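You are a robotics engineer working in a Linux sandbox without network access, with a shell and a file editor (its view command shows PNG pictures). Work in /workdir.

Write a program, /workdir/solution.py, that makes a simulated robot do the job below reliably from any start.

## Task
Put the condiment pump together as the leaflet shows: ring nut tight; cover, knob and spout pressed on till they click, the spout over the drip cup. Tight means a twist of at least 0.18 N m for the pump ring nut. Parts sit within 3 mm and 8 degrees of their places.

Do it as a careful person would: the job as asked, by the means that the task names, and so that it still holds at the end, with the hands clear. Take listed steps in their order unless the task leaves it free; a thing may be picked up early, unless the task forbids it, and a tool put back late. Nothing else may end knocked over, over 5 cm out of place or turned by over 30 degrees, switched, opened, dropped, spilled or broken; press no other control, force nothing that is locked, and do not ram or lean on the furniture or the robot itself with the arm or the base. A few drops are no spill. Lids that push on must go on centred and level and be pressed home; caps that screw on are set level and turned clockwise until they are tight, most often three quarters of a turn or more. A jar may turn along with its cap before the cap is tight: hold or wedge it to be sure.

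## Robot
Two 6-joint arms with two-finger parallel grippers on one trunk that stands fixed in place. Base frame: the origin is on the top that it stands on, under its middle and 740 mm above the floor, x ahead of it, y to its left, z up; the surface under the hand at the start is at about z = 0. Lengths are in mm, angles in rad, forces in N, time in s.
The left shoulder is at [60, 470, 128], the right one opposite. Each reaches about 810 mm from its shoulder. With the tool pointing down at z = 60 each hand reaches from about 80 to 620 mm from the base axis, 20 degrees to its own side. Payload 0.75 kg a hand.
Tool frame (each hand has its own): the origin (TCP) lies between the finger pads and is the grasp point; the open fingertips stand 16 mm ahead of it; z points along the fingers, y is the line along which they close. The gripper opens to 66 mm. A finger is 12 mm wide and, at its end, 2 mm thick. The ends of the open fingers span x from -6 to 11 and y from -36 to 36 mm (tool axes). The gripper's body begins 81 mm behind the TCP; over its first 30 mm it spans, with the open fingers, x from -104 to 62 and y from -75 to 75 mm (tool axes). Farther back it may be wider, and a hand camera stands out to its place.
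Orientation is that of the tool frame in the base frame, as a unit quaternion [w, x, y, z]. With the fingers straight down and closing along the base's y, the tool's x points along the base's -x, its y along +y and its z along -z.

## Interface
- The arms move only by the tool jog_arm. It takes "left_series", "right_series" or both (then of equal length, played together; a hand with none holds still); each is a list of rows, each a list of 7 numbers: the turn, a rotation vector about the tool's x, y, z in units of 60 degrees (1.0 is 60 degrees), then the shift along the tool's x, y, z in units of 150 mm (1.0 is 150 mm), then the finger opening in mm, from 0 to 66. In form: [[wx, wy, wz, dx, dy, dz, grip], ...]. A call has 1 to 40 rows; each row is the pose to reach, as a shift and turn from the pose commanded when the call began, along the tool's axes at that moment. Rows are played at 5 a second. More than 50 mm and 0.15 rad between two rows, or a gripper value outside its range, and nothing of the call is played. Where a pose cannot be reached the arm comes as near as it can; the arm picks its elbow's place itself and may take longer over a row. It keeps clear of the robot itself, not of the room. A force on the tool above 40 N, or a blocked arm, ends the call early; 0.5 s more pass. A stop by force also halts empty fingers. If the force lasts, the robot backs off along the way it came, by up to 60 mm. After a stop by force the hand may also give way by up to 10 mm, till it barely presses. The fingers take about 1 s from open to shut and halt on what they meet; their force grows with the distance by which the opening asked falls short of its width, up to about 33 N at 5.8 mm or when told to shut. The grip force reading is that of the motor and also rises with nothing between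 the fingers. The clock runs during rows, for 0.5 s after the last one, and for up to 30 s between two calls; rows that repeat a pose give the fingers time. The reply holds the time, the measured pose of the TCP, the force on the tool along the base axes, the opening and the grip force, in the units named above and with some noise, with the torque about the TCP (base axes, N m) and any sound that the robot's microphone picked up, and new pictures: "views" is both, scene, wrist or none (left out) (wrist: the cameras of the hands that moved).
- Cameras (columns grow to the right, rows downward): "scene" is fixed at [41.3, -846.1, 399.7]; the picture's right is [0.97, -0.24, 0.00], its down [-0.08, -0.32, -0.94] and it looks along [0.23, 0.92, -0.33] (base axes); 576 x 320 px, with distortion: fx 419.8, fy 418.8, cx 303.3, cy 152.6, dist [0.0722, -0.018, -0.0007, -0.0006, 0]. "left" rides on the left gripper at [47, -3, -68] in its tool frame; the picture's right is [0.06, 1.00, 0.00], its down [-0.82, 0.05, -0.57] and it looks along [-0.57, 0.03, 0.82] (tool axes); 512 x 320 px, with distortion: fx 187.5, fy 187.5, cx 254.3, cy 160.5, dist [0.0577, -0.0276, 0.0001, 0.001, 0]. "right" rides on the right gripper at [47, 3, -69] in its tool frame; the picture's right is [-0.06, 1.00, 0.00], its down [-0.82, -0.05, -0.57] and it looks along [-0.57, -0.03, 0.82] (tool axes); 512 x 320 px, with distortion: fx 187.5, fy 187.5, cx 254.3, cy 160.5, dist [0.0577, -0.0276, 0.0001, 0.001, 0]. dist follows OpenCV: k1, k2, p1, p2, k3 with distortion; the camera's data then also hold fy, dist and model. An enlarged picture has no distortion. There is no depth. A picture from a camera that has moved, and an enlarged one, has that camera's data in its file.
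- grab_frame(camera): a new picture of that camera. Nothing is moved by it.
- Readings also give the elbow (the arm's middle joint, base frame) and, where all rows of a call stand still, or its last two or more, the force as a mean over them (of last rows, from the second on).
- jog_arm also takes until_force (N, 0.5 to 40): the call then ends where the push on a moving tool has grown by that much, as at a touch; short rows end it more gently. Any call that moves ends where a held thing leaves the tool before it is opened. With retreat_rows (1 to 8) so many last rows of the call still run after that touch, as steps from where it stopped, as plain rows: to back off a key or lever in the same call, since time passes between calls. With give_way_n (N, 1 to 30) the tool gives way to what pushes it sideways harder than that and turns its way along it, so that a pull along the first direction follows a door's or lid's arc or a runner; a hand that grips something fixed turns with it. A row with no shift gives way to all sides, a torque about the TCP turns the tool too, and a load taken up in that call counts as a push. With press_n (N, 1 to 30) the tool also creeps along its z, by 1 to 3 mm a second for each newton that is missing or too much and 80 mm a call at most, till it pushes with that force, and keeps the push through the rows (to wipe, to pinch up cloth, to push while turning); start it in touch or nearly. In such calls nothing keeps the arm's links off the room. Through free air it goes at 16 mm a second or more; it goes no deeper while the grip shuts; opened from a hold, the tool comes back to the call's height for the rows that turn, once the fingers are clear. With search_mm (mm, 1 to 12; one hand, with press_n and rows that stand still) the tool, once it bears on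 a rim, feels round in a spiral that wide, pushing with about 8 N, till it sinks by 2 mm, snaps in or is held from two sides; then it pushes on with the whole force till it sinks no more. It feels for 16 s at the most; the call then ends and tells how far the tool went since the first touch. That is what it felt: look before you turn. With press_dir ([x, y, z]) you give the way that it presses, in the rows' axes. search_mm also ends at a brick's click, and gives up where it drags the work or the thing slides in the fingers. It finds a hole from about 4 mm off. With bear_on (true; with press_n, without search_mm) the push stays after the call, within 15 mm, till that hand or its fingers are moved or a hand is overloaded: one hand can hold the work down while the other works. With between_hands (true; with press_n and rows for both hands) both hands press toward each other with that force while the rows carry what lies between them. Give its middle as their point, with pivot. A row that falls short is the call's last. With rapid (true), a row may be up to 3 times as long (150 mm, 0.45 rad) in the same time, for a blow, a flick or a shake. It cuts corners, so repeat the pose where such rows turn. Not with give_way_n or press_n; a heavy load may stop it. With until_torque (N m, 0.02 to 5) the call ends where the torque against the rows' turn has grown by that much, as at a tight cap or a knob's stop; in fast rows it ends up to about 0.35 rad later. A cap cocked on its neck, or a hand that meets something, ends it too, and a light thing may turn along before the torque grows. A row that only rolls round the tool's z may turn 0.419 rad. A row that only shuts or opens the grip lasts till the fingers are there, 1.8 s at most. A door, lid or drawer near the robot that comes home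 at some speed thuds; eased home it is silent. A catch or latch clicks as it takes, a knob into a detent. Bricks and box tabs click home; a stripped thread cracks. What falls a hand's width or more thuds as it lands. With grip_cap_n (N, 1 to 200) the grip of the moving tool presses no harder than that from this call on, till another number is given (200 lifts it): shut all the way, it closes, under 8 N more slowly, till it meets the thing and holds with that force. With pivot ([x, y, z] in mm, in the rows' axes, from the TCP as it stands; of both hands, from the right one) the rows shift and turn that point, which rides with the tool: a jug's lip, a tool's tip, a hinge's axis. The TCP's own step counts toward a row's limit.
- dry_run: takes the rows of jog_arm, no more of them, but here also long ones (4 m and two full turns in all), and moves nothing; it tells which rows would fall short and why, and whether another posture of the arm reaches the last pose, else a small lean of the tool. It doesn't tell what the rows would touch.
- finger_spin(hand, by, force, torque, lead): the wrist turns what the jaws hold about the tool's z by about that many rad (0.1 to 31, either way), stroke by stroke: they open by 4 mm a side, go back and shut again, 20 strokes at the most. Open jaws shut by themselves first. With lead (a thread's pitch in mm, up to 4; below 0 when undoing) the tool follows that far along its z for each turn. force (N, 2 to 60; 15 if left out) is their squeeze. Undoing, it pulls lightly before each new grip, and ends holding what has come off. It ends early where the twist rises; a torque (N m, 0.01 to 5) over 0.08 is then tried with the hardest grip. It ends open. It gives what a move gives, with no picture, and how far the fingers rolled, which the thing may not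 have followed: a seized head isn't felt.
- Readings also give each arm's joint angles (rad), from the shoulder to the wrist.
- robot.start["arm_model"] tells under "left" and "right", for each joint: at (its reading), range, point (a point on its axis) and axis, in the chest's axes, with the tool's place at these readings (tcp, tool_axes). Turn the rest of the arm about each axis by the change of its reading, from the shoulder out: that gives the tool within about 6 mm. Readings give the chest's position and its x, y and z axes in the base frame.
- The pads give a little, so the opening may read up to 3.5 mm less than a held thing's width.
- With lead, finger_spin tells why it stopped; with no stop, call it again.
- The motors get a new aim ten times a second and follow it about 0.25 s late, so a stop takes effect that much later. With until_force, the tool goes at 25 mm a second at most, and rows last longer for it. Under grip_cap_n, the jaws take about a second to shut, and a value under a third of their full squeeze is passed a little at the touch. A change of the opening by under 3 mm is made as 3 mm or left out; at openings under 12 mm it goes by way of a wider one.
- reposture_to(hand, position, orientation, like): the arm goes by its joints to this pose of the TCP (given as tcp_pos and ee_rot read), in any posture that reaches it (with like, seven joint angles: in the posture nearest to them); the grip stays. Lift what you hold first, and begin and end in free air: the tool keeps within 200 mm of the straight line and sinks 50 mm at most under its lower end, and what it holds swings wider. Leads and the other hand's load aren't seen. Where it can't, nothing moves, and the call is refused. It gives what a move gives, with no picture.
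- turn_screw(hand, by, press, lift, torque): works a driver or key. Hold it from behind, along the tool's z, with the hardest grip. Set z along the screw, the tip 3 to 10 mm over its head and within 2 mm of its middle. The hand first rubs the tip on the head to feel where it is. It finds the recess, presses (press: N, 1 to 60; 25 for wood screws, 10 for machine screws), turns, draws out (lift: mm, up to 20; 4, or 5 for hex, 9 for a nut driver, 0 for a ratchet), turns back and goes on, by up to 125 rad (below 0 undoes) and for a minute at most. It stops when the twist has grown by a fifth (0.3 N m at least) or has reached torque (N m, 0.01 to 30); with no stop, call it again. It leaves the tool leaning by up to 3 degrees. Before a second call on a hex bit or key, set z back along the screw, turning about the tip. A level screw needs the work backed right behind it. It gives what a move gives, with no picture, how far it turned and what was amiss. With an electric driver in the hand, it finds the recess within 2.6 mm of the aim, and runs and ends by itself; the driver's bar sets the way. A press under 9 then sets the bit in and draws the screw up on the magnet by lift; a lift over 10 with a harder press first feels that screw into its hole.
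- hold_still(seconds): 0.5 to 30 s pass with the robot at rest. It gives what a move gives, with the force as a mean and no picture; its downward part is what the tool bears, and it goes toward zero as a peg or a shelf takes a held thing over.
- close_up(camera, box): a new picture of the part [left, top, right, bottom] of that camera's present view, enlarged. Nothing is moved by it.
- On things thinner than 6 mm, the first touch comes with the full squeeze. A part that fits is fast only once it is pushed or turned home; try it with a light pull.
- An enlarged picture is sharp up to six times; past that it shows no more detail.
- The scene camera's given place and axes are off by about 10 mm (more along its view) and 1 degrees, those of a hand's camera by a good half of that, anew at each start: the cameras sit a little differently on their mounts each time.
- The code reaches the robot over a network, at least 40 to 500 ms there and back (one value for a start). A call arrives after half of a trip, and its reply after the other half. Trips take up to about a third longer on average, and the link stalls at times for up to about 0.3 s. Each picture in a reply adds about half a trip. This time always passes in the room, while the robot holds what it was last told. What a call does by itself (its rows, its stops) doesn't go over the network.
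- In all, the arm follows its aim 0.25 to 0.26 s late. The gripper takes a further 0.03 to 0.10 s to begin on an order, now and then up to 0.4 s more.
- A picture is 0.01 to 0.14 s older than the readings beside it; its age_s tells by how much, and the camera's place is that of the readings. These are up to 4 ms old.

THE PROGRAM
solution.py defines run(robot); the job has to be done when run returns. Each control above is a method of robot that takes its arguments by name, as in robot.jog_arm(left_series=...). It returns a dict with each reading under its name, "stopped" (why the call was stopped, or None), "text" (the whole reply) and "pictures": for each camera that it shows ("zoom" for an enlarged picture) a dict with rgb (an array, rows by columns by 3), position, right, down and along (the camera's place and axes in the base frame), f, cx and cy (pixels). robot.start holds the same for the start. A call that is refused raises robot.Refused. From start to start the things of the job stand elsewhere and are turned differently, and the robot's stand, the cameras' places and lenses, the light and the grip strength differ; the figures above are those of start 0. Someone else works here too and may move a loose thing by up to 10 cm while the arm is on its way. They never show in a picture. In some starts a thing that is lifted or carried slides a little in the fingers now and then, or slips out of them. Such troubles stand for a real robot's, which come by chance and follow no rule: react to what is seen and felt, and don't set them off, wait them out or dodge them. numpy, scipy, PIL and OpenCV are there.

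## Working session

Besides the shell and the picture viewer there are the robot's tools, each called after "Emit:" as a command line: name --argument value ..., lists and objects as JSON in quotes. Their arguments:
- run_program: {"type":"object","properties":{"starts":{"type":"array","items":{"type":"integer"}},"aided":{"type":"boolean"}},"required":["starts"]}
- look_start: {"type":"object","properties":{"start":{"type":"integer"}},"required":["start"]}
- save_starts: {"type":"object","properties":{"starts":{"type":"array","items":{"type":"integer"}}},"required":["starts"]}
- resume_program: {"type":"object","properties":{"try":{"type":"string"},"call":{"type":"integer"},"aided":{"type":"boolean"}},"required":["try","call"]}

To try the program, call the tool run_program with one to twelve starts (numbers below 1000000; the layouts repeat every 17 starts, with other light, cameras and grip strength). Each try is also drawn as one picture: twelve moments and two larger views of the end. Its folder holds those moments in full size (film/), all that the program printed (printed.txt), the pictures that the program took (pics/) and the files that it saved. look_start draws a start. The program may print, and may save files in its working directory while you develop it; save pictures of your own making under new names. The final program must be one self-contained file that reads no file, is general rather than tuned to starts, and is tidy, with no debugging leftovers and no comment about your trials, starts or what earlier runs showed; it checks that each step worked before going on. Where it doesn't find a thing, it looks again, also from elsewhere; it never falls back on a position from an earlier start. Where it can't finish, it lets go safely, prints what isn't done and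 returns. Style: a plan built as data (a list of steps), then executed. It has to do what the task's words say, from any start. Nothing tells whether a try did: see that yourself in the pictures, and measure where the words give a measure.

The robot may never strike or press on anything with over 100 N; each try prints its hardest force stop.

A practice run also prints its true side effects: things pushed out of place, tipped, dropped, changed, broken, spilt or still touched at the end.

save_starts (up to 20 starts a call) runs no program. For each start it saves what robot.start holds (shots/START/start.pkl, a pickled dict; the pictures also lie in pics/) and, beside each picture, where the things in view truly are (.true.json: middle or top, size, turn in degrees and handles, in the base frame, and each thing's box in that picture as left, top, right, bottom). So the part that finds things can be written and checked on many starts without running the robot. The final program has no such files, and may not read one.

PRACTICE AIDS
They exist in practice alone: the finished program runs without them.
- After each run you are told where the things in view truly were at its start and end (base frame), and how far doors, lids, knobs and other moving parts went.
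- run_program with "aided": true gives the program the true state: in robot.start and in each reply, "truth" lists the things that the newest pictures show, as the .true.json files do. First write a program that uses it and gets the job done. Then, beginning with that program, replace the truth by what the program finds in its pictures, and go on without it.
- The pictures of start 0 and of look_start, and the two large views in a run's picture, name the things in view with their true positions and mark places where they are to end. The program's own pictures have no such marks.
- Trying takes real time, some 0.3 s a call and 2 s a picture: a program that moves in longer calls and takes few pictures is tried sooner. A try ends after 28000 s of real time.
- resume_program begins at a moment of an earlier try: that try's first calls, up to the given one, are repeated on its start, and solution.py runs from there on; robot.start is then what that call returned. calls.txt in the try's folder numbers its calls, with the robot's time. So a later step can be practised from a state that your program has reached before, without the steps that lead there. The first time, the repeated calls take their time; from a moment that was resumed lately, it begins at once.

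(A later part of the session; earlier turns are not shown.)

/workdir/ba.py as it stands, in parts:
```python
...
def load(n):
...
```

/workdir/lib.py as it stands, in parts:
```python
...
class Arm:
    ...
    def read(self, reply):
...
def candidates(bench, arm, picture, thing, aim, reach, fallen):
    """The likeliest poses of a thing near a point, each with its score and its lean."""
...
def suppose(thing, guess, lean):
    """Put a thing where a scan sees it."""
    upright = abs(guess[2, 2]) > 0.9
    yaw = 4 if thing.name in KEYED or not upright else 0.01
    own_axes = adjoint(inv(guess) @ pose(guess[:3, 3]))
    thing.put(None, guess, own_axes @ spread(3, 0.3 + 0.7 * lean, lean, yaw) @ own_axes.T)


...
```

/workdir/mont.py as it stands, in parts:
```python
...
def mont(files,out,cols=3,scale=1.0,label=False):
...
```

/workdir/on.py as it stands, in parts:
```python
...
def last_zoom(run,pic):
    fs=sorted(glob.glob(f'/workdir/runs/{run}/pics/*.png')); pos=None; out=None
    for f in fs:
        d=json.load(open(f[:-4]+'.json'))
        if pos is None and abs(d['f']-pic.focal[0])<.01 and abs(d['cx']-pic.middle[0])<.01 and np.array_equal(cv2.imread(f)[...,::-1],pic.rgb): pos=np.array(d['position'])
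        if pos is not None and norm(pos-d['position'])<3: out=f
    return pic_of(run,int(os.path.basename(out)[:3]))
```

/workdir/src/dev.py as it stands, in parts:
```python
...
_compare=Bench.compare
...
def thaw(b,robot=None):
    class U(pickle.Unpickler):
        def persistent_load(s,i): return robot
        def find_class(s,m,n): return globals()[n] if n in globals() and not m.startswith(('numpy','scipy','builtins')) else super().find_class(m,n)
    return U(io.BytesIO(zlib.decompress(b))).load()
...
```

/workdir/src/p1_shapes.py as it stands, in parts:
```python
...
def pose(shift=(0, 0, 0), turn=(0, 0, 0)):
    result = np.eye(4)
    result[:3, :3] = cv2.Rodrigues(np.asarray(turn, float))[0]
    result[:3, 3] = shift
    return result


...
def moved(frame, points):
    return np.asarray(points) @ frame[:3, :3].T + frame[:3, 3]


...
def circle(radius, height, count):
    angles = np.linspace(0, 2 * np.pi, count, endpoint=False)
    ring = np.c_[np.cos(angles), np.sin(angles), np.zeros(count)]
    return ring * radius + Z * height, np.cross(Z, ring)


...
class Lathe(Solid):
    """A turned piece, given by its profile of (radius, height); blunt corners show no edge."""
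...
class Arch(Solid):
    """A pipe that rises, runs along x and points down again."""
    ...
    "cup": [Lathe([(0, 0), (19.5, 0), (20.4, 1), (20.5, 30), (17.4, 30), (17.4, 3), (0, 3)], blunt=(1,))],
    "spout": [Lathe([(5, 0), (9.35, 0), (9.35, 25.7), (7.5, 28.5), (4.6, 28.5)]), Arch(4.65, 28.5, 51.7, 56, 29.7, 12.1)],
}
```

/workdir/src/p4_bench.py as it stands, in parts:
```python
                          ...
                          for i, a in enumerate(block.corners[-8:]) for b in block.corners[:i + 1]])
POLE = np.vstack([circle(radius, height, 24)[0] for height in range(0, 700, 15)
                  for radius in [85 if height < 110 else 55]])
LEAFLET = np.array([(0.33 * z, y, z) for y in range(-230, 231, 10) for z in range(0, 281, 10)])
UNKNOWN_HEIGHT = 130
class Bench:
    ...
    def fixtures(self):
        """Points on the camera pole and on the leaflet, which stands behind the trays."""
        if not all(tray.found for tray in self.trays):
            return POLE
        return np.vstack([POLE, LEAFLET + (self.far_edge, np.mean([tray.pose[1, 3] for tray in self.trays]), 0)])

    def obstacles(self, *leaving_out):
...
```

```bash
cd /workdir && cat src/dev.py src/x1.py build.py on.py fake.py mont.py t5.py; ls runs; ls runs/013_start7 | head -30
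```

```text
# ---- development harness
import pickle, time, os, builtins
np.set_printoptions(suppress=True, precision=2, linewidth=170)
NAMES={'pump jar':'jar','pump barrel':'barrel','valve ball':'ball','pump spring':'spring','pump plunger':'plunger','portion collar':'collar','drip cup':'cup','pump cover':'cover','pump ring nut':'nut','pump knob':'knob','pump spout':'spout','green drying tray':'green tray','blue drying tray':'blue tray'}
class Dev:
    calls=0; truth={}; log=None; n=0; shots=[]; t0=time.time(); bench=None; tag=''
def note(*a):
    if Dev.log is None: Dev.log=open('log.txt','w')
    print(f'[{Dev.calls}]',*[f'{x:.2f}' if isinstance(x,float) else x for x in a],file=Dev.log,flush=True)
class Spy:
    def __init__(s,robot): s._r=robot; s.start=robot.start; s.Refused=robot.Refused; s._t(robot.start)
    def _t(s,r):
        for t in r.get('truth') or []:
            if t['name'] in NAMES: Dev.truth[NAMES[t['name']]]=dict(t,call=Dev.calls)
    def __getattr__(s,k):
        if k.startswith('_'): raise AttributeError(k)
        def f(**a):
            r=getattr(s._r,k)(**a); Dev.calls+=1; s._t(r)
            if r.get('stopped'): note('STOPPED',k,r['stopped'])
            snd=[l for l in r['text'].split('\n') if 'sound' in l.lower() or 'hear' in l.lower()]
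            if snd: note('SOUND',snd)
            return r
        return f
def overlay(picture,sets,name,text=''):
    im=np.ascontiguousarray(np.clip(picture.rgb,0,255).astype(np.uint8)[...,::-1])
    for P,col in sets:
        for u in picture.project(P): cv2.circle(im,(int(u[0]*8),int(u[1]*8)),5,col,-1,cv2.LINE_AA,3)
    cv2.putText(im,text,(3,13),0,.45,(0,255,255),1)
    os.makedirs('ov',exist_ok=True); cv2.imwrite(f'ov/{name}.jpg',im,[1,88])
_compare=Bench.compare
def compare(self,arm,picture,thing,outline_of=None):
    t=time.time(); found=_compare(self,arm,picture,thing,outline_of); name=getattr(thing,'name','fingers')
    view=inv(arm.camera.pose)@thing.pose; vis=outline_of or partial(self.visible_outline,arm,picture,thing)
    if found is None: note('  match',arm.side[0],name,'hidden'); return None
    v2=view@twisted(found.twist); P=vis(v2)[0]; S=thing.doubt(arm.camera)+spread(.2,.2,.1,.1); Dev.n+=1
    note('  match',Dev.n,arm.side[0],name,'q',float(found.quality),'n',len(P),'tw',found.twist*[1,1,1,57.3,57.3,57.3],'chi',float(np.sqrt(found.twist@inv(S)@found.twist)),'t',time.time()-t)
    overlay(picture,[(moved(view,P[::3]),(0,255,255)),(moved(v2,P),(0,0,255))],f'{Dev.n:04d}_{arm.side[0]}_{name.replace(" ","")}',f'{Dev.n} c{Dev.calls} {arm.side[0]} {name} q{found.quality:.2f}')
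    return found
Bench.compare=compare
def off_truth(thing):
    t=Dev.truth.get(thing.name)
    if not t: return 'no truth'
    mid=thing.middle if thing.name not in('cover',) else thing.middle*(0,0,1)
    return f"est-truth {moved(thing.pose,mid)-t['centre']} truth {t['centre']} tilt {t['tilt']} yaw {t['yaw']} est tilt {angle_between(thing.pose[:3,2],Z)/DEG:.1f} yaw {heading(thing.pose[:3,0])/DEG+90:.1f} age {Dev.calls-t['call']}"
def show_arm(a):
    sd=np.sqrt(np.diag(a.tool.doubt(None)))
    note('arm',a.side,'off',a.linkage.offsets/DEG,'sag',a.linkage.sag/DEG,'mount',a.camera.local[:3,3],'sd',sd[:3],sd[3:]/DEG,'play',a.play_scale)
import io,zlib
class _P(pickle.Pickler):
    def persistent_id(s,o): return 'robot' if isinstance(o,Spy) else None
    def reducer_override(s,o):
        if isinstance(o,Picture): return _pic,({k:v for k,v in o.__dict__.items() if k in('rgb','size','focal','middle','distortion')},)
        if isinstance(o,Solid):
            for k,v in SOLIDS.items():
                for i,x in enumerate(v):
                    if x is o: return _solid,(k,i)
        return NotImplemented
def _solid(k,i): return SOLIDS[k][i]
def _pic(d):
    p=Picture.__new__(Picture); p.__dict__.update(d); p.maps={}; return p
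def freeze(o):
    f=io.BytesIO(); _P(f).dump(o); return zlib.compress(f.getvalue(),1)
def thaw(b,robot=None):
    class U(pickle.Unpickler):
        def persistent_load(s,i): return robot
        def find_class(s,m,n): return globals()[n] if n in globals() and not m.startswith(('numpy','scipy','builtins')) else super().find_class(m,n)
    return U(io.BytesIO(zlib.decompress(b))).load()
import sys,types
_m=types.ModuleType('soldev'); sys.modules['soldev']=_m
for _k,_v in list(globals().items()):
    if isinstance(_v,(type,types.FunctionType)) and getattr(_v,'__module__',None)==__name__: _v.__module__='soldev'; setattr(_m,_k,_v)
def guarded(f):
    def run(robot):
        import traceback
        try: f(Spy(robot))
        except Exception as e:
            note(traceback.format_exc()); print('EXC',repr(e)[:200])
        print('end',Dev.calls,round(time.time()-Dev.t0))
    return run
@guarded
def run(robot):
    b=Bench(robot); data=[]
    for arm,tray in zip(b.arms,b.trays): find_tray(b,arm,tray)
    for arm,tray in zip(b.arms,b.trays):
        calibrate(b,arm,tray); note(off_truth(tray)); show_arm(arm)
    mid=np.mean([t.pose[:3,3] for t in b.trays],axis=0)
    for arm,tray,names in zip(b.arms,b.trays,(['jar','cover','barrel','spring','ball'],['jar','cup','nut','knob','plunger','collar','spout'])):
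        s=np.sign(arm.origin[1,3]); c=tray.pose[:3,3]
        aims=[mid+(20,0,40)]+[c+(x,s*y,0) for x,y in((90,-90),(90,100),(-60,100),(-60,-90),(-200,-130),(-190,40))]
        for k,aim in enumerate(aims):
            b.travel(arm,b.vantage(arm,aim,outward(arm,aim),58*DEG,290))
            wide=b.photograph(arm); b.register(arm,wide,tray,5)
            pic=b.photograph(arm,aim[None],125)
            rec=dict(side=arm.side,aim=aim,state=freeze((b,wide,pic)),zooms=[]); data.append(rec)
            for name in (names[:1] if k==0 else names[1:]):
                th=b.things[name]
                if th.found:
                    b.register(arm,b.photograph(arm,th.cloud),th); continue
                t=time.time(); cs=candidates(b,arm,pic,th,aim,190,False); t=time.time()-t
                for sc,guess,lean in cs[:1]:
                    if sc<.3: continue
                    f=examine(b,arm,th,guess,lean)
                    tr=Dev.truth.get(name); err=norm((moved(th.pose,th.middle)-tr['centre'])[:2]) if tr else -1
                    note('CAND',k,name,'score',float(sc),'second',float(cs[1][0]),'q',float(f.quality) if f else 0.,'err',float(err),'t',t,'ov',Dev.n)
                    if name=='jar' and f and f.quality>.5: b.accept(arm,th,f); th.found=True; note(off_truth(th))
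        b.travel(arm,b.vantage(arm,c,0,70*DEG,380))
        show_arm(arm)
    pickle.dump((data,Dev.truth),open('data.pkl','wb'))
import glob,sys
src=''.join(open(f).read() for f in sorted(glob.glob('/workdir/src/p[0-9]*.py')))
open('/workdir/lib.py','w').write(src)
if len(sys.argv)>1 and sys.argv[1]=='final': open('/workdir/solution.py','w').write(src)
elif len(sys.argv)>1: open('/workdir/solution.py','w').write(src+'\n\n'+open('/workdir/src/dev.py').read()+'\n'+open(f'/workdir/src/{sys.argv[1]}.py').read()*(sys.argv[1]!='dev'))
"""offline access to logged dev runs"""
import os; os.environ['OMP_NUM_THREADS']='1'
import json,glob,mont,sys
exec(open('/workdir/lib.py').read()+'\n'+open('/workdir/src/dev.py').read())
def pic_of(run,call):
    f=glob.glob(f'/workdir/runs/{run}/pics/{call:03d}_*.png')[0]; j=f[:-4]+'.json'
    d=json.load(open(j)); d['rgb']=cv2.imread(f)[...,::-1].copy(); return Picture(d)
def crop(pic,pts,size=300,ptsets=(),m=0.25):
    u=pic.project(pts); c=(u.max(0)+u.min(0))/2; h=(u.max(0)-u.min(0)).max()*(0.5+m); s=size/2/h
    A=np.array([[s,0,size/2-s*c[0]],[0,s,size/2-s*c[1]]])
    im=cv2.warpAffine(pic.rgb[...,::-1].copy(),A,(size,size),flags=cv2.INTER_CUBIC)
    for P,col in ptsets:
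        for v in pic.project(P)@A[:,:2].T+A[:,2]: cv2.circle(im,(int(v[0]*8),int(v[1]*8)),6,col,-1,cv2.LINE_AA,3)
    return im
def last_zoom(run,pic):
    fs=sorted(glob.glob(f'/workdir/runs/{run}/pics/*.png')); pos=None; out=None
    for f in fs:
        d=json.load(open(f[:-4]+'.json'))
        if pos is None and abs(d['f']-pic.focal[0])<.01 and abs(d['cx']-pic.middle[0])<.01 and np.array_equal(cv2.imread(f)[...,::-1],pic.rgb): pos=np.array(d['position'])
        if pos is not None and norm(pos-d['position'])<3: out=f
    return pic_of(run,int(os.path.basename(out)[:3]))
"""dry check with a crude fake robot (no pictures that mean anything)"""
import pickle,sys,numpy as np,os
os.environ['OMP_NUM_THREADS']='1'
os.makedirs('/tmp/fk',exist_ok=True); os.chdir('/tmp/fk'); sys.path.insert(0,'/workdir')
import solution as S
class R:
    class Refused(Exception): pass
    def __init__(s): s.start=pickle.load(open('/workdir/shots/0/start.pkl','rb')); s.r=dict(s.start)
    def jog_arm(s,**k):
        for h in('left','right'):
            if h+'_series' in k:
                row=np.array(k[h+'_series'][-1]); T=S.pose(s.r[h+'_tcp_pos']); T[:3,:3]=S.Rotation.from_quat(np.roll(s.r[h+'_ee_rot'],-1)).as_matrix()
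                T=T@S.pose(row[3:6]*150,row[:3]*np.pi/3); s.r=dict(s.r); s.r[h+'_tcp_pos']=T[:3,3]; s.r[h+'_ee_rot']=np.roll(S.Rotation.from_matrix(T[:3,:3]).as_quat(),1); s.r[h+'_finger_gap']=row[6]
        return s.r
    def grab_frame(s,camera): return s.start
    def close_up(s,camera,box): return dict(text='',pictures={'zoom':s.start['pictures'][camera]})
S.run(R())
import sys,cv2,numpy as np
def mont(files,out,cols=3,scale=1.0,label=False):
    ims=[cv2.imread(f) if isinstance(f,str) else f for f in files]
    h=max(i.shape[0] for i in ims); w=max(i.shape[1] for i in ims)
    o=[]
    for f,i in zip(files,ims):
        c=np.zeros((h,w,3),np.uint8); c[:i.shape[0],:i.shape[1]]=i
        if scale!=1: c=cv2.resize(c,None,fx=scale,fy=scale,interpolation=cv2.INTER_AREA if scale<1 else cv2.INTER_CUBIC)
        if label and isinstance(f,str): cv2.putText(c,f.split('/')[-1][:-4],(3,14),0,0.5,(0,255,255),1)
        o.append(c)
    while len(o)%cols: o.append(np.zeros_like(o[0]))
    cv2.imwrite(out,np.vstack([np.hstack(o[j:j+cols]) for j in range(0,len(o),cols)]))
if __name__=='__main__':
    mont(sys.argv[4:],sys.argv[1],int(sys.argv[2]),float(sys.argv[3]),True)
from on import *
import fit as F
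items=[];poses={}
for run,view,call,init in (('013_start10',9,135,0),('013_start10',10,144,0),('013_start7',10,147,0)):
    data,truth=pickle.load(open(f'runs/{run}/data.pkl','rb')); b,wide,pic=thaw(data[view]['state']); arm=b.arms[1]; th=b.things['spout']
    z=last_zoom(run,pic)
    if call!=135:
        c=candidates(b,arm,pic,th,data[view]['aim'],190,False); suppose(th,*c[0][1:]); f=b.compare(arm,z,th); poses[run]=th.pose@twisted(f.twist); print(poses[run].round(2))
    items.append((run,z,arm.camera.pose))
items=items[::-1]
make=lambda p:[F.Lathe([(p[9],p[10]),(p[0],p[10]),(p[0],p[1]),(p[2],p[3]),(p[8],p[3])]),F.Arch(p[8],p[3],p[4],p[5],p[6],p[7])]
p0=np.array([9.35,25.7,7.5,28.5,51.7,56,29.7,12.1,4.65,6,0])+.013
ims=F.show(make(p0),items,poses,out=None,size=450,m=.08)
p,q=F.fit(make,p0,[.1,1,.3,1,.1,.3,2,1,.1,1,3],items,poses,[2,2,2,.1,.1,.1],gates=(6,5,5,4,4,3,3,2,2,1.5,1.2,1.2))
ims+=F.show(make(p),items,poses,out=None,size=450,m=.08); mont.mont(ims,"v/a.png",3)
for k in poses: print(poses[k].round(2))
002_start1
003_start10
004_start0
004_start13
004_start5
004_start9
005_start11
005_start4
005_start5
006_start13
006_start4
006_start5
007_start12
007_start3
008_start3
009_start12
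010_start11
011_start0
011_start1
011_start7
012_start0
012_start1
012_start10
012_start12
012_start3
012_start7
012_start8
012_start9
013_start10
013_start7
calls.txt
data.pkl
film
film.png
log.txt
ov
pics
printed.txt
solution.py
```

View /workdir/start0/pics/000_scene.png

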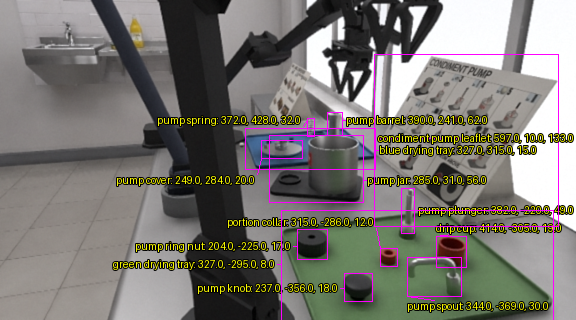

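View /workdir/runs/013_start10/film.png

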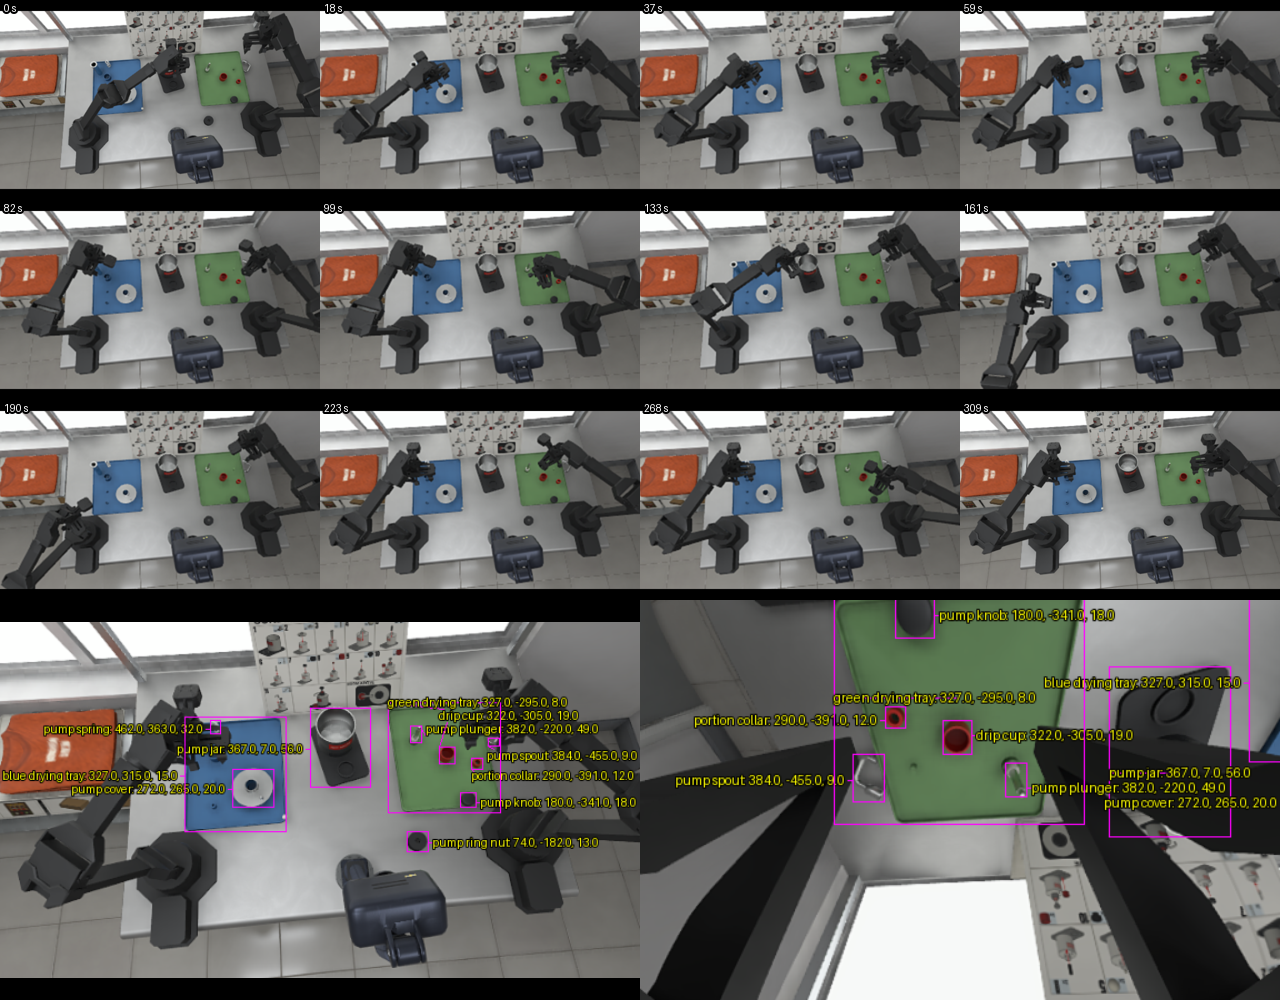

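```bash
cd /workdir && python3 -c "
import json
t=json.load(open('shots/0/pics/000_scene.true.json'))
print(type(t))
for x in (t if isinstance(t,list) else t['things']): print({k:v for k,v in x.items() if k!='box'})
"; ls shots/0 shots/0/pics; cat runs/013_start10/log.txt | grep -v match | head -70
```

```text
<class 'dict'>
{'name': 'pump jar', 'centre': [285.0, 31.0, 56.0], 'size': [130.0, 200.0, 112.0], 'yaw': -115.0, 'tilt': 0, 'foot_top_z': [0.0, 112.0]}
{'name': 'pump barrel', 'centre': [390.0, 241.0, 62.0], 'size': [37.0, 37.0, 115.0], 'yaw': -124.0, 'tilt': 0, 'foot_top_z': [4.0, 119.0]}
{'name': 'pump spring', 'centre': [372.0, 428.0, 32.0], 'size': [20.0, 19.0, 55.0], 'yaw': 150.0, 'tilt': 0, 'foot_top_z': [4.0, 59.0]}
{'name': 'pump plunger', 'centre': [382.0, -220.0, 49.0], 'size': [21.0, 21.0, 90.0], 'yaw': 90.0, 'tilt': 0, 'foot_top_z': [4.0, 94.0]}
{'name': 'portion collar', 'centre': [315.0, -286.0, 12.0], 'size': [25.0, 25.0, 16.0], 'yaw': 153.0, 'tilt': 0, 'foot_top_z': [4.0, 20.0]}
{'name': 'drip cup', 'centre': [414.0, -305.0, 19.0], 'size': [41.0, 41.0, 30.0], 'yaw': 70.0, 'tilt': 0, 'foot_top_z': [4.0, 34.0]}
{'name': 'pump cover', 'centre': [249.0, 284.0, 20.0], 'size': [116.0, 116.0, 32.0], 'yaw': -107.0, 'tilt': 0, 'foot_top_z': [4.0, 36.0]}
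{'name': 'pump ring nut', 'centre': [204.0, -225.0, 17.0], 'size': [51.0, 51.0, 25.0], 'yaw': 57.0, 'tilt': 0, 'foot_top_z': [4.0, 29.0]}
{'name': 'pump knob', 'centre': [237.0, -356.0, 18.0], 'size': [40.0, 40.0, 27.0], 'yaw': -2.0, 'tilt': 0, 'foot_top_z': [4.0, 31.0]}
{'name': 'pump spout', 'centre': [344.0, -369.0, 30.0], 'size': [19.0, 72.0, 58.0], 'yaw': -110.0, 'tilt': 9, 'foot_top_z': [-4.0, 65.0]}
{'name': 'condiment pump leaflet', 'centre': [597.0, 10.0, 133.0], 'size': [420.0, 193.0, 265.0], 'yaw': -90.0, 'tilt': 0, 'foot_top_z': [0.0, 265.0]}
{'name': 'green drying tray', 'centre': [327.0, -295.0, 8.0], 'size': [280.0, 330.0, 16.0], 'yaw': -90.0, 'tilt': 0, 'foot_top_z': [0.0, 16.0]}
{'name': 'blue drying tray', 'centre': [327.0, 315.0, 15.0], 'size': [280.0, 330.0, 30.0], 'yaw': -90.0, 'tilt': 0, 'foot_top_z': [0.0, 30.0]}
shots/0:
pics
start.pkl

shots/0/pics:
000_left.json
000_left.png
000_left.true.json
000_right.json
000_right.png
000_right.true.json
000_scene.json
000_scene.png
000_scene.true.json
[34] est-truth [0.29 3.38 2.  ] truth [327.0, 315.0, 15.0] tilt 0 yaw -90.0 est tilt 0.0 yaw 90.3 age 0
[34] arm left off [-0.44 -0.25  0.38  2.1  -0.82 -0.49] sag [ 0.   -0.02  0.06 -0.27 -0.22  0.  ] mount [ 55.48  -4.94 -76.02] sd [6.65 1.74 0.49] [0.21 0.16 1.29] play [1. 1. 1. 1. 1. 1.]
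[64] est-truth [-1.29  1.88  2.  ] truth [327.0, -295.0, 8.0] tilt 0 yaw -90.0 est tilt 0.0 yaw 91.4 age 0
[64] arm right off [ 0.1  -0.17  0.06  1.87 -0.81  1.3 ] sag [ 0.   -0.03  0.06  0.3  -0.31  0.  ] mount [ 36.07   7.19 -66.92] sd [7.16 1.77 0.6 ] [0.23 0.16 1.32] play [1. 1. 1. 1. 1. 1.]
[69] CAND 0 jar score 0.72 second 0.48 q 0.82 err 2.31 t 1.82 ov 33
[69] est-truth [1.24 3.5  5.52] truth [367.0, 7.0, 56.0] tilt 0 yaw -78.0 est tilt 0.0 yaw -77.4 age 0
[73] CAND 1 cover score 0.43 second 0.41 q 0.29 err 206.76 t 0.10 ov 35
[74] CAND 1 barrel score 0.38 second 0.38 q 0.21 err 254.65 t 0.04 ov 36
[75] CAND 1 spring score 0.94 second 0.75 q 0.72 err 2.46 t 0.05 ov 37
[76] CAND 1 ball score 0.95 second 0.93 q 0.53 err 349.37 t 0.03 ov 38
[80] CAND 2 cover score 0.46 second 0.45 q 0.27 err 189.78 t 0.13 ov 40
[81] CAND 2 barrel score 0.75 second 0.55 q 0.82 err 4.44 t 0.04 ov 41
[82] CAND 2 spring score 0.91 second 0.74 q 0.76 err 3.43 t 0.05 ov 42
[83] CAND 2 ball score 0.94 second 0.92 q 0.61 err 351.73 t 0.02 ov 43
[87] CAND 3 cover score 0.52 second 0.41 q 0.81 err 5.39 t 0.21 ov 45
[88] CAND 3 barrel score 0.43 second 0.42 q 0.39 err 121.08 t 0.07 ov 46
[89] CAND 3 spring score 0.63 second 0.59 q 0.46 err 103.29 t 0.08 ov 47
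[90] CAND 3 ball score 0.79 second 0.78 q 0.44 err 128.55 t 0.04 ov 48
[94] CAND 4 cover score 0.68 second 0.41 q 0.76 err 1.41 t 0.15 ov 50
[95] CAND 4 barrel score 0.42 second 0.41 q 0.31 err 272.61 t 0.07 ov 51
[96] CAND 4 spring score 0.59 second 0.56 q 0.24 err 260.02 t 0.07 ov 52
[97] CAND 4 ball score 0.97 second 0.69 q 0.67 err 6.74 t 0.04 ov 53
[101] CAND 5 cover score 0.44 second 0.43 q 0.85 err 1.35 t 0.15 ov 55
[102] CAND 5 barrel score 0.42 second 0.40 q 0.23 err 302.60 t 0.05 ov 56
[103] CAND 5 spring score 0.55 second 0.54 q 0.24 err 276.03 t 0.06 ov 57
[104] CAND 5 ball score 0.96 second 0.83 q 0.68 err 11.26 t 0.04 ov 58
[109] CAND 6 cover score 0.67 second 0.59 q 0.82 err 2.48 t 0.16 ov 60
[110] CAND 6 barrel score 0.45 second 0.42 q 0.29 err 252.63 t 0.06 ov 61
[111] CAND 6 spring score 0.62 second 0.61 q 0.00 err 389.01 t 0.07 ov 61
[112] CAND 6 ball score 0.89 second 0.81 q 0.33 err 89.67 t 0.04 ov 62
[114] arm left off [-0.47 -0.22  0.    2.03 -0.83 -0.3 ] sag [ 0.    0.03  0.12 -0.31 -0.34  0.  ] mount [ 55.46  -4.98 -76.  ] sd [1.37 1.45 0.6 ] [0.14 0.15 0.4 ] play [1. 1. 1. 1. 1. 1.]
[123] CAND 1 nut score 0.38 second 0.34 q 0.19 err 322.60 t 0.05 ov 66
[124] CAND 1 knob score 0.49 second 0.47 q 0.26 err 233.77 t 0.02 ov 67
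[125] CAND 1 plunger score 0.93 second 0.76 q 0.79 err 4.73 t 0.05 ov 68
[126] CAND 1 spout score 0.72 second 0.66 q 0.47 err 254.82 t 3.52 ov 69
[130] CAND 2 cup score 0.81 second 0.40 q 0.87 err 4.76 t 0.04 ov 71
[131] CAND 2 nut score 0.61 second 0.40 q 0.31 err 424.07 t 0.03 ov 72
[132] CAND 2 knob score 0.51 second 0.51 q 0.00 err 324.75 t 0.02 ov 72
[133] CAND 2 plunger score 0.63 second 0.59 q 0.34 err 235.70 t 0.05 ov 73
[134] CAND 2 collar score 0.48 second 0.48 q 0.19 err 106.69 t 0.01 ov 74
[135] CAND 2 spout score 0.71 second 0.69 q 0.43 err 7.25 t 3.83 ov 75
[139] CAND 3 cup score 0.94 second 0.59 q 0.93 err 4.76 t 0.04 ov 77
[140] CAND 3 nut score 0.72 second 0.50 q 0.36 err 419.52 t 0.04 ov 78
[141] CAND 3 knob score 0.75 second 0.69 q 0.73 err 1.13 t 0.04 ov 79
[142] CAND 3 plunger score 0.53 second 0.51 q 0.38 err 227.31 t 0.08 ov 80
[143] CAND 3 collar score 0.96 second 0.57 q 0.90 err 3.39 t 0.01 ov 81
[144] CAND 3 spout score 0.80 second 0.75 q 0.54 err 1.13 t 6.27 ov 82
[148] CAND 4 cup score 0.89 second 0.43 q 0.89 err 3.34 t 0.03 ov 84
[149] CAND 4 nut score 0.39 second 0.35 q 0.29 err 374.09 t 0.03 ov 85
[150] CAND 4 knob score 0.52 second 0.49 q 0.23 err 230.03 t 0.02 ov 86
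[151] CAND 4 plunger score 0.82 second 0.67 q 0.80 err 4.73 t 0.08 ov 87
[152] CAND 4 collar score 0.52 second 0.47 q 0.21 err 110.30 t 0.01 ov 88
[153] CAND 4 spout score 0.74 second 0.69 q 0.54 err 248.34 t 5.94 ov 89
[157] CAND 5 nut score 0.93 second 0.64 q 0.85 err 3.96 t 0.06 ov 91
[158] CAND 5 knob score 0.74 second 0.59 q 0.35 err 170.50 t 0.03 ov 92
[159] CAND 5 plunger score 0.43 second 0.42 q 0.32 err 374.52 t 0.08 ov 93
[160] CAND 5 spout score 0.61 second 0.59 q 0.33 err 609.82 t 5.87 ov 94
[165] CAND 6 cup score 0.98 second 0.61 q 0.96 err 4.26 t 0.04 ov 96
[166] CAND 6 nut score 0.68 second 0.49 q 0.92 err 1.13 t 0.05 ov 97
[167] CAND 6 knob score 0.90 second 0.64 q 0.73 err 4.73 t 0.04 ov 98
[168] CAND 6 plunger score 0.40 second 0.39 q 0.20 err 300.43 t 0.08 ov 99
[169] CAND 6 collar score 0.52 second 0.51 q 0.25 err 83.75 t 0.01 ov 100
[170] CAND 6 spout score 0.63 second 0.59 q 0.57 err 435.70 t 5.54 ov 101
[172] arm right off [-0.57 -0.15 -0.27  2.04 -0.96  1.57] sag [ 0.   -0.01  0.15  0.07 -0.19 -0.  ] mount [ 36.13   7.04 -66.93] sd [1.2  1.1  0.62] [0.14 0.15 0.27] play [1. 1. 1. 1. 1. 1.]
```

```bash
cd /workdir && cat > lay.py <<'E'
import json,glob,numpy as np
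NAMES={'pump jar':'jar','pump barrel':'barrel','valve ball':'ball','pump spring':'spring','pump plunger':'plunger','portion collar':'collar','drip cup':'cup','pump cover':'cover','pump ring nut':'nut','pump knob':'knob','pump spout':'spout','green drying tray':'green tray','blue drying tray':'blue tray'}
def layout(k):
    T={}
    for f in glob.glob(f'/workdir/shots/{k}/pics/*.true.json'):
        for x in json.load(open(f))['things']:
            if x['name'] in NAMES: T[NAMES[x['name']]]=x
    return T
if __name__=='__main__':
  for k in range(17):
    T=layout(k); s=f'{k:2d}'
    for n in('jar','cover','blue tray','ball','green tray','spout'):
        t=T.get(n)
        s+=f" {n[:2]}"+(f"({t['centre'][0]:.0f},{t['centre'][1]:.0f},{t['centre'][2]:.0f}|{t['yaw']:.0f}"+(f"|{t['tilt']}" if t['tilt'] else '')+")" if t else '-')
    print(s,[n for n in NAMES.values() if n not in T])
E
python3 lay.py
```

```text
 0 ja(285,31,56|-115) co(249,284,20|-107) bl(327,315,15|-90) ba- gr(327,-295,8|-90) sp(344,-369,30|-110|9) ['ball']
 1 ja(339,-60,56|-120) co(221,206,20|-1) bl(327,265,15|-90) ba(137,137,7|-12) gr(327,-345,8|-90) sp(399,-490,15|-99|90) []
 2 ja(328,14,56|-99) co(242,282,20|65) bl(327,315,15|-90) ba(138,314,7|-171) gr(327,-295,8|-90) sp(344,-369,30|-110|9) []
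 3 ja(360,-45,56|-94) co(272,265,20|-55) bl(327,315,15|-90) ba- gr(327,-295,8|-90) sp(344,-369,30|-110|9) ['ball']
 4 ja(337,-45,56|-79) co(219,290,20|-90) bl(327,315,15|-90) ba(204,390,11|-145) gr(327,-295,8|-90) sp(344,-369,30|-110|9) []
 5 ja(355,7,56|-120) co(262,263,20|20) bl(327,315,15|-90) ba(234,441,11|-104) gr(327,-295,8|-90) sp(344,-369,30|-110|9) []
 6 ja(339,11,56|-58) co(223,270,20|118) bl(327,315,15|-90) ba(267,443,11|54) gr(327,-295,8|-90) sp(344,-369,30|-110|9) []
 7 ja(288,84,56|-72) co(272,315,20|-55) bl(327,365,15|-90) ba(229,471,11|104) gr(291,-239,8|-96) sp(303,-388,14|-120|90) []
 8 ja(296,6,56|-74) co(237,270,20|-27) bl(327,315,15|-90) ba(236,429,11|-74) gr(327,-295,8|-90) sp(391,-432,15|-150|84) []
 9 ja(307,-53,56|-112) co(249,229,20|2) bl(327,265,15|-90) ba(144,177,7|59) gr(327,-345,8|-90) sp(442,-473,12|156|80) []
10 ja(367,7,56|-78) co(272,265,20|-55) bl(327,315,15|-90) ba(175,177,19|-142|47) gr(327,-295,8|-90) sp(384,-455,9|54|100) []
11 ja(331,58,56|-99) co(251,264,20|-113) bl(327,315,15|-90) ba- gr(327,-295,8|-90) sp(344,-369,30|-110|9) ['ball']
12 ja(336,46,56|-109) co(272,315,20|-55) bl(327,365,15|-90) ba- gr(327,-245,8|-90) sp(346,-320,32|-110|4) ['ball']
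13 ja(292,28,56|-77) co(232,269,20|178) bl(327,315,15|-90) ba(246,444,11|69) gr(327,-295,8|-90) sp(344,-369,30|-110|9) []
14 ja(317,-2,56|-111) co(272,265,20|-55) bl(327,315,15|-90) ba(135,360,7|4) gr(327,-295,8|-90) sp(344,-369,30|-110|9) []
15 ja(286,-7,56|-96) co(272,265,20|-55) bl(327,315,15|-90) ba- gr(327,-295,8|-90) sp(344,-369,30|-110|9) ['ball']
16 ja(295,45,56|-118) co(272,265,20|-55) bl(327,315,15|-90) ba- gr(327,-295,8|-90) sp(344,-369,30|-110|9) ['ball']
```

```bash
cd /workdir && python3 - <<'E'
import re
p='src/p1_shapes.py'; s=open(p).read()
s=s.replace('''    "spout": [Lathe([(5, 0), (9.35, 0), (9.35, 25.7), (7.5, 28.5), (4.6, 28.5)]), Arch(4.65, 28.5, 51.7, 56, 29.7, 12.1)],''',
'''    "spout": [Lathe([(6.3, 0), (9.35, 0), (9.35, 26.5), (7.5, 28.3), (4.6, 28.3)]), Arch(4.6, 28.3, 51.7, 55.7, 29.5, 11.7)],''')
open(p,'w').write(s)
p='src/p4_bench.py'; s=open(p).read()
s=s.replace('''POLE = np.vstack([circle(radius, height, 24)[0] for height in range(0, 700, 15)
                  for radius in [85 if height < 110 else 55]])
''','''POLE = np.vstack([circle(75 if height < 100 else 50, height, 24)[0] for height in range(0, 700, 15)])
ARM_FOOT = np.vstack([circle(105 if height < 30 else 70, height, 36)[0] for height in range(0, 140, 12)])
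''')
s=s.replace('''        """Points on the camera pole and on the leaflet, which stands behind the trays."""
        if not all(tray.found for tray in self.trays):
            return POLE
        return np.vstack([POLE, LEAFLET + (self.far_edge, np.mean([tray.pose[1, 3] for tray in self.trays]), 0)])
''','''        """Points on the camera pole, the arms' feet and the leaflet, which stands behind the trays."""
        clouds = [POLE] + [ARM_FOOT + arm.origin[:3, 3] * (1, 1, 0) for arm in self.arms]
        if all(tray.found for tray in self.trays):
            clouds.append(LEAFLET + (self.far_edge, np.mean([tray.pose[1, 3] for tray in self.trays]), 0))
        return np.vstack(clouds)
''')
open(p,'w').write(s)
E
cat > t6.py <<'E'
from on import *
import types
for run,view in (('013_start10',9),('013_start10',10),('013_start7',10),('013_start7',9),('013_start7',11)):
    data,truth=pickle.load(open(f'runs/{run}/data.pkl','rb')); b,wide,pic=thaw(data[view]['state']); arm=b.arms[1]; th=b.things['spout']
    z=last_zoom(run,pic); t=time.time()
    c=candidates(b,arm,pic,th,data[view]['aim'],190,False); print(run,view,[(round(float(x[0]),2),moved(x[1],th.middle).round(0)) for x in c],truth['spout']['centre'],round(time.time()-t,1))
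    for P in (pic,z):
      for lean in (6,10):
        suppose(th,c[0][1],lean); t=time.time(); f=_compare(b,arm,P,th)
        if f: print('  ',lean,round(f.quality,2),f.twist*[1,1,1,57.3,57.3,57.3],round(time.time()-t,1))
E
python3 build.py && python3 t6.py
```

```text
013_start10 9 [(0.71, array([ 382., -448.,    9.])), (0.7, array([ 377., -436.,   26.]))] [384.0, -455.0, 9.0] 4.3Traceback (most recent call last):
  File "/workdir/t6.py", line 9, in <module>
    suppose(th,c[0][1],lean); t=time.time(); f=_compare(b,arm,P,th)
                                               ^^^^^^^^
NameError: name '_compare' is not defined. Did you mean: 'compare'?
```

```bash
cd /workdir && sed -i 's/f=_compare(b,arm,P,th)/f=b.compare(arm,P,th)/' t6.py && python3 t6.py
```

```text
013_start10 9 [(0.71, array([ 382., -448.,    9.])), (0.7, array([ 377., -436.,   26.]))] [384.0, -455.0, 9.0] 3.9
   6 0.55 [ 3.5  -1.85  0.66  0.63 -2.61 -2.63] 0.0
   10 0.57 [ 4.47 -3.9   0.63 -1.24 -3.36 -6.39] 0.0
   6 0.68 [ -3.66  -9.24  -0.64 -11.24  -2.71  -0.99] 0.1
   10 0.58 [ -2.33 -11.06  -0.12 -13.23  -3.16   8.87] 0.1
013_start10 10 [(0.78, array([ 385., -451.,    9.])), (0.75, array([ 397., -448.,    9.]))] [384.0, -455.0, 9.0] 6.3
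   6 0.66 [  0.25  -5.82  -1.1  -11.54  -4.08   8.6 ] 0.0
   10 0.66 [  0.68  -6.57  -0.85 -12.28  -4.07   8.68] 0.0
   6 0.69 [ 0.34 -9.37 -1.86 -9.45 -1.53  3.96] 0.1
   10 0.72 [  0.33  -9.42  -2.09 -10.42  -2.71   0.51] 0.1
013_start7 10 [(0.69, array([ 285., -397.,   26.])), (0.69, array([ 308., -385.,    9.]))] [303.0, -388.0, 14.0] 6.0
   6 0.33 [-1.01  3.41  2.41 11.94 -2.99  2.65] 0.0
   10 0.33 [-1.19  3.99  2.64 12.62 -2.82  2.45] 0.0
   6 0.32 [-1.93  2.1   4.53  4.25 -7.02 -4.83] 0.1
   10 0.27 [-1.13  2.81  5.87 11.38 -6.17  2.62] 0.1
013_start7 9 [(0.75, array([ 348., -321.,   30.])), (0.64, array([ 349., -379.,   30.]))] [303.0, -388.0, 14.0] 5.1
   6 0.46 [-1.88  1.06  2.31 -0.42 -0.75 -1.93] 0.1
   10 0.47 [-5.18  0.48  2.62 -1.52  3.55 -2.05] 0.1
   6 0.41 [-8.58 -0.1  -0.08 -2.21  6.45 -2.49] 0.1
   10 0.43 [-8.89 -0.16 -0.99 -2.19  5.54 -2.58] 0.1
013_start7 11 [(0.63, array([209.,  24.,   9.])), (0.61, array([179.,  45.,   9.]))] [303.0, -388.0, 14.0] 5.8
   6 0.36 [ 0.33  0.19 -1.49  3.99  0.19  2.  ] 0.0
   10 0.33 [-0.27 -3.86 -0.92 -0.89  1.41  2.77] 0.0
   6 0.21 [ 0.42 -2.49 -0.06 -3.88  0.41  0.6 ] 0.1
   10 0.24 [ -1.8   10.06  -3.83 -31.29   1.91 -20.54] 0.1
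```

```bash
cd /workdir && cat > t7.py <<'E'
from on import *
ims=[]
for run,view in (('013_start10',9),('013_start10',10),('013_start7',10),('013_start7',9)):
    data,truth=pickle.load(open(f'runs/{run}/data.pkl','rb')); b,wide,pic=thaw(data[view]['state']); arm=b.arms[1]; th=b.things['spout']
    ims.append(pic.rgb[...,::-1].copy()); ims.append(last_zoom(run,pic).rgb[...,::-1].copy())
mont.mont(ims,'v/a.png',2)
E
rm -f v/a.png; python3 t7.py
```

```text
(no output)
```

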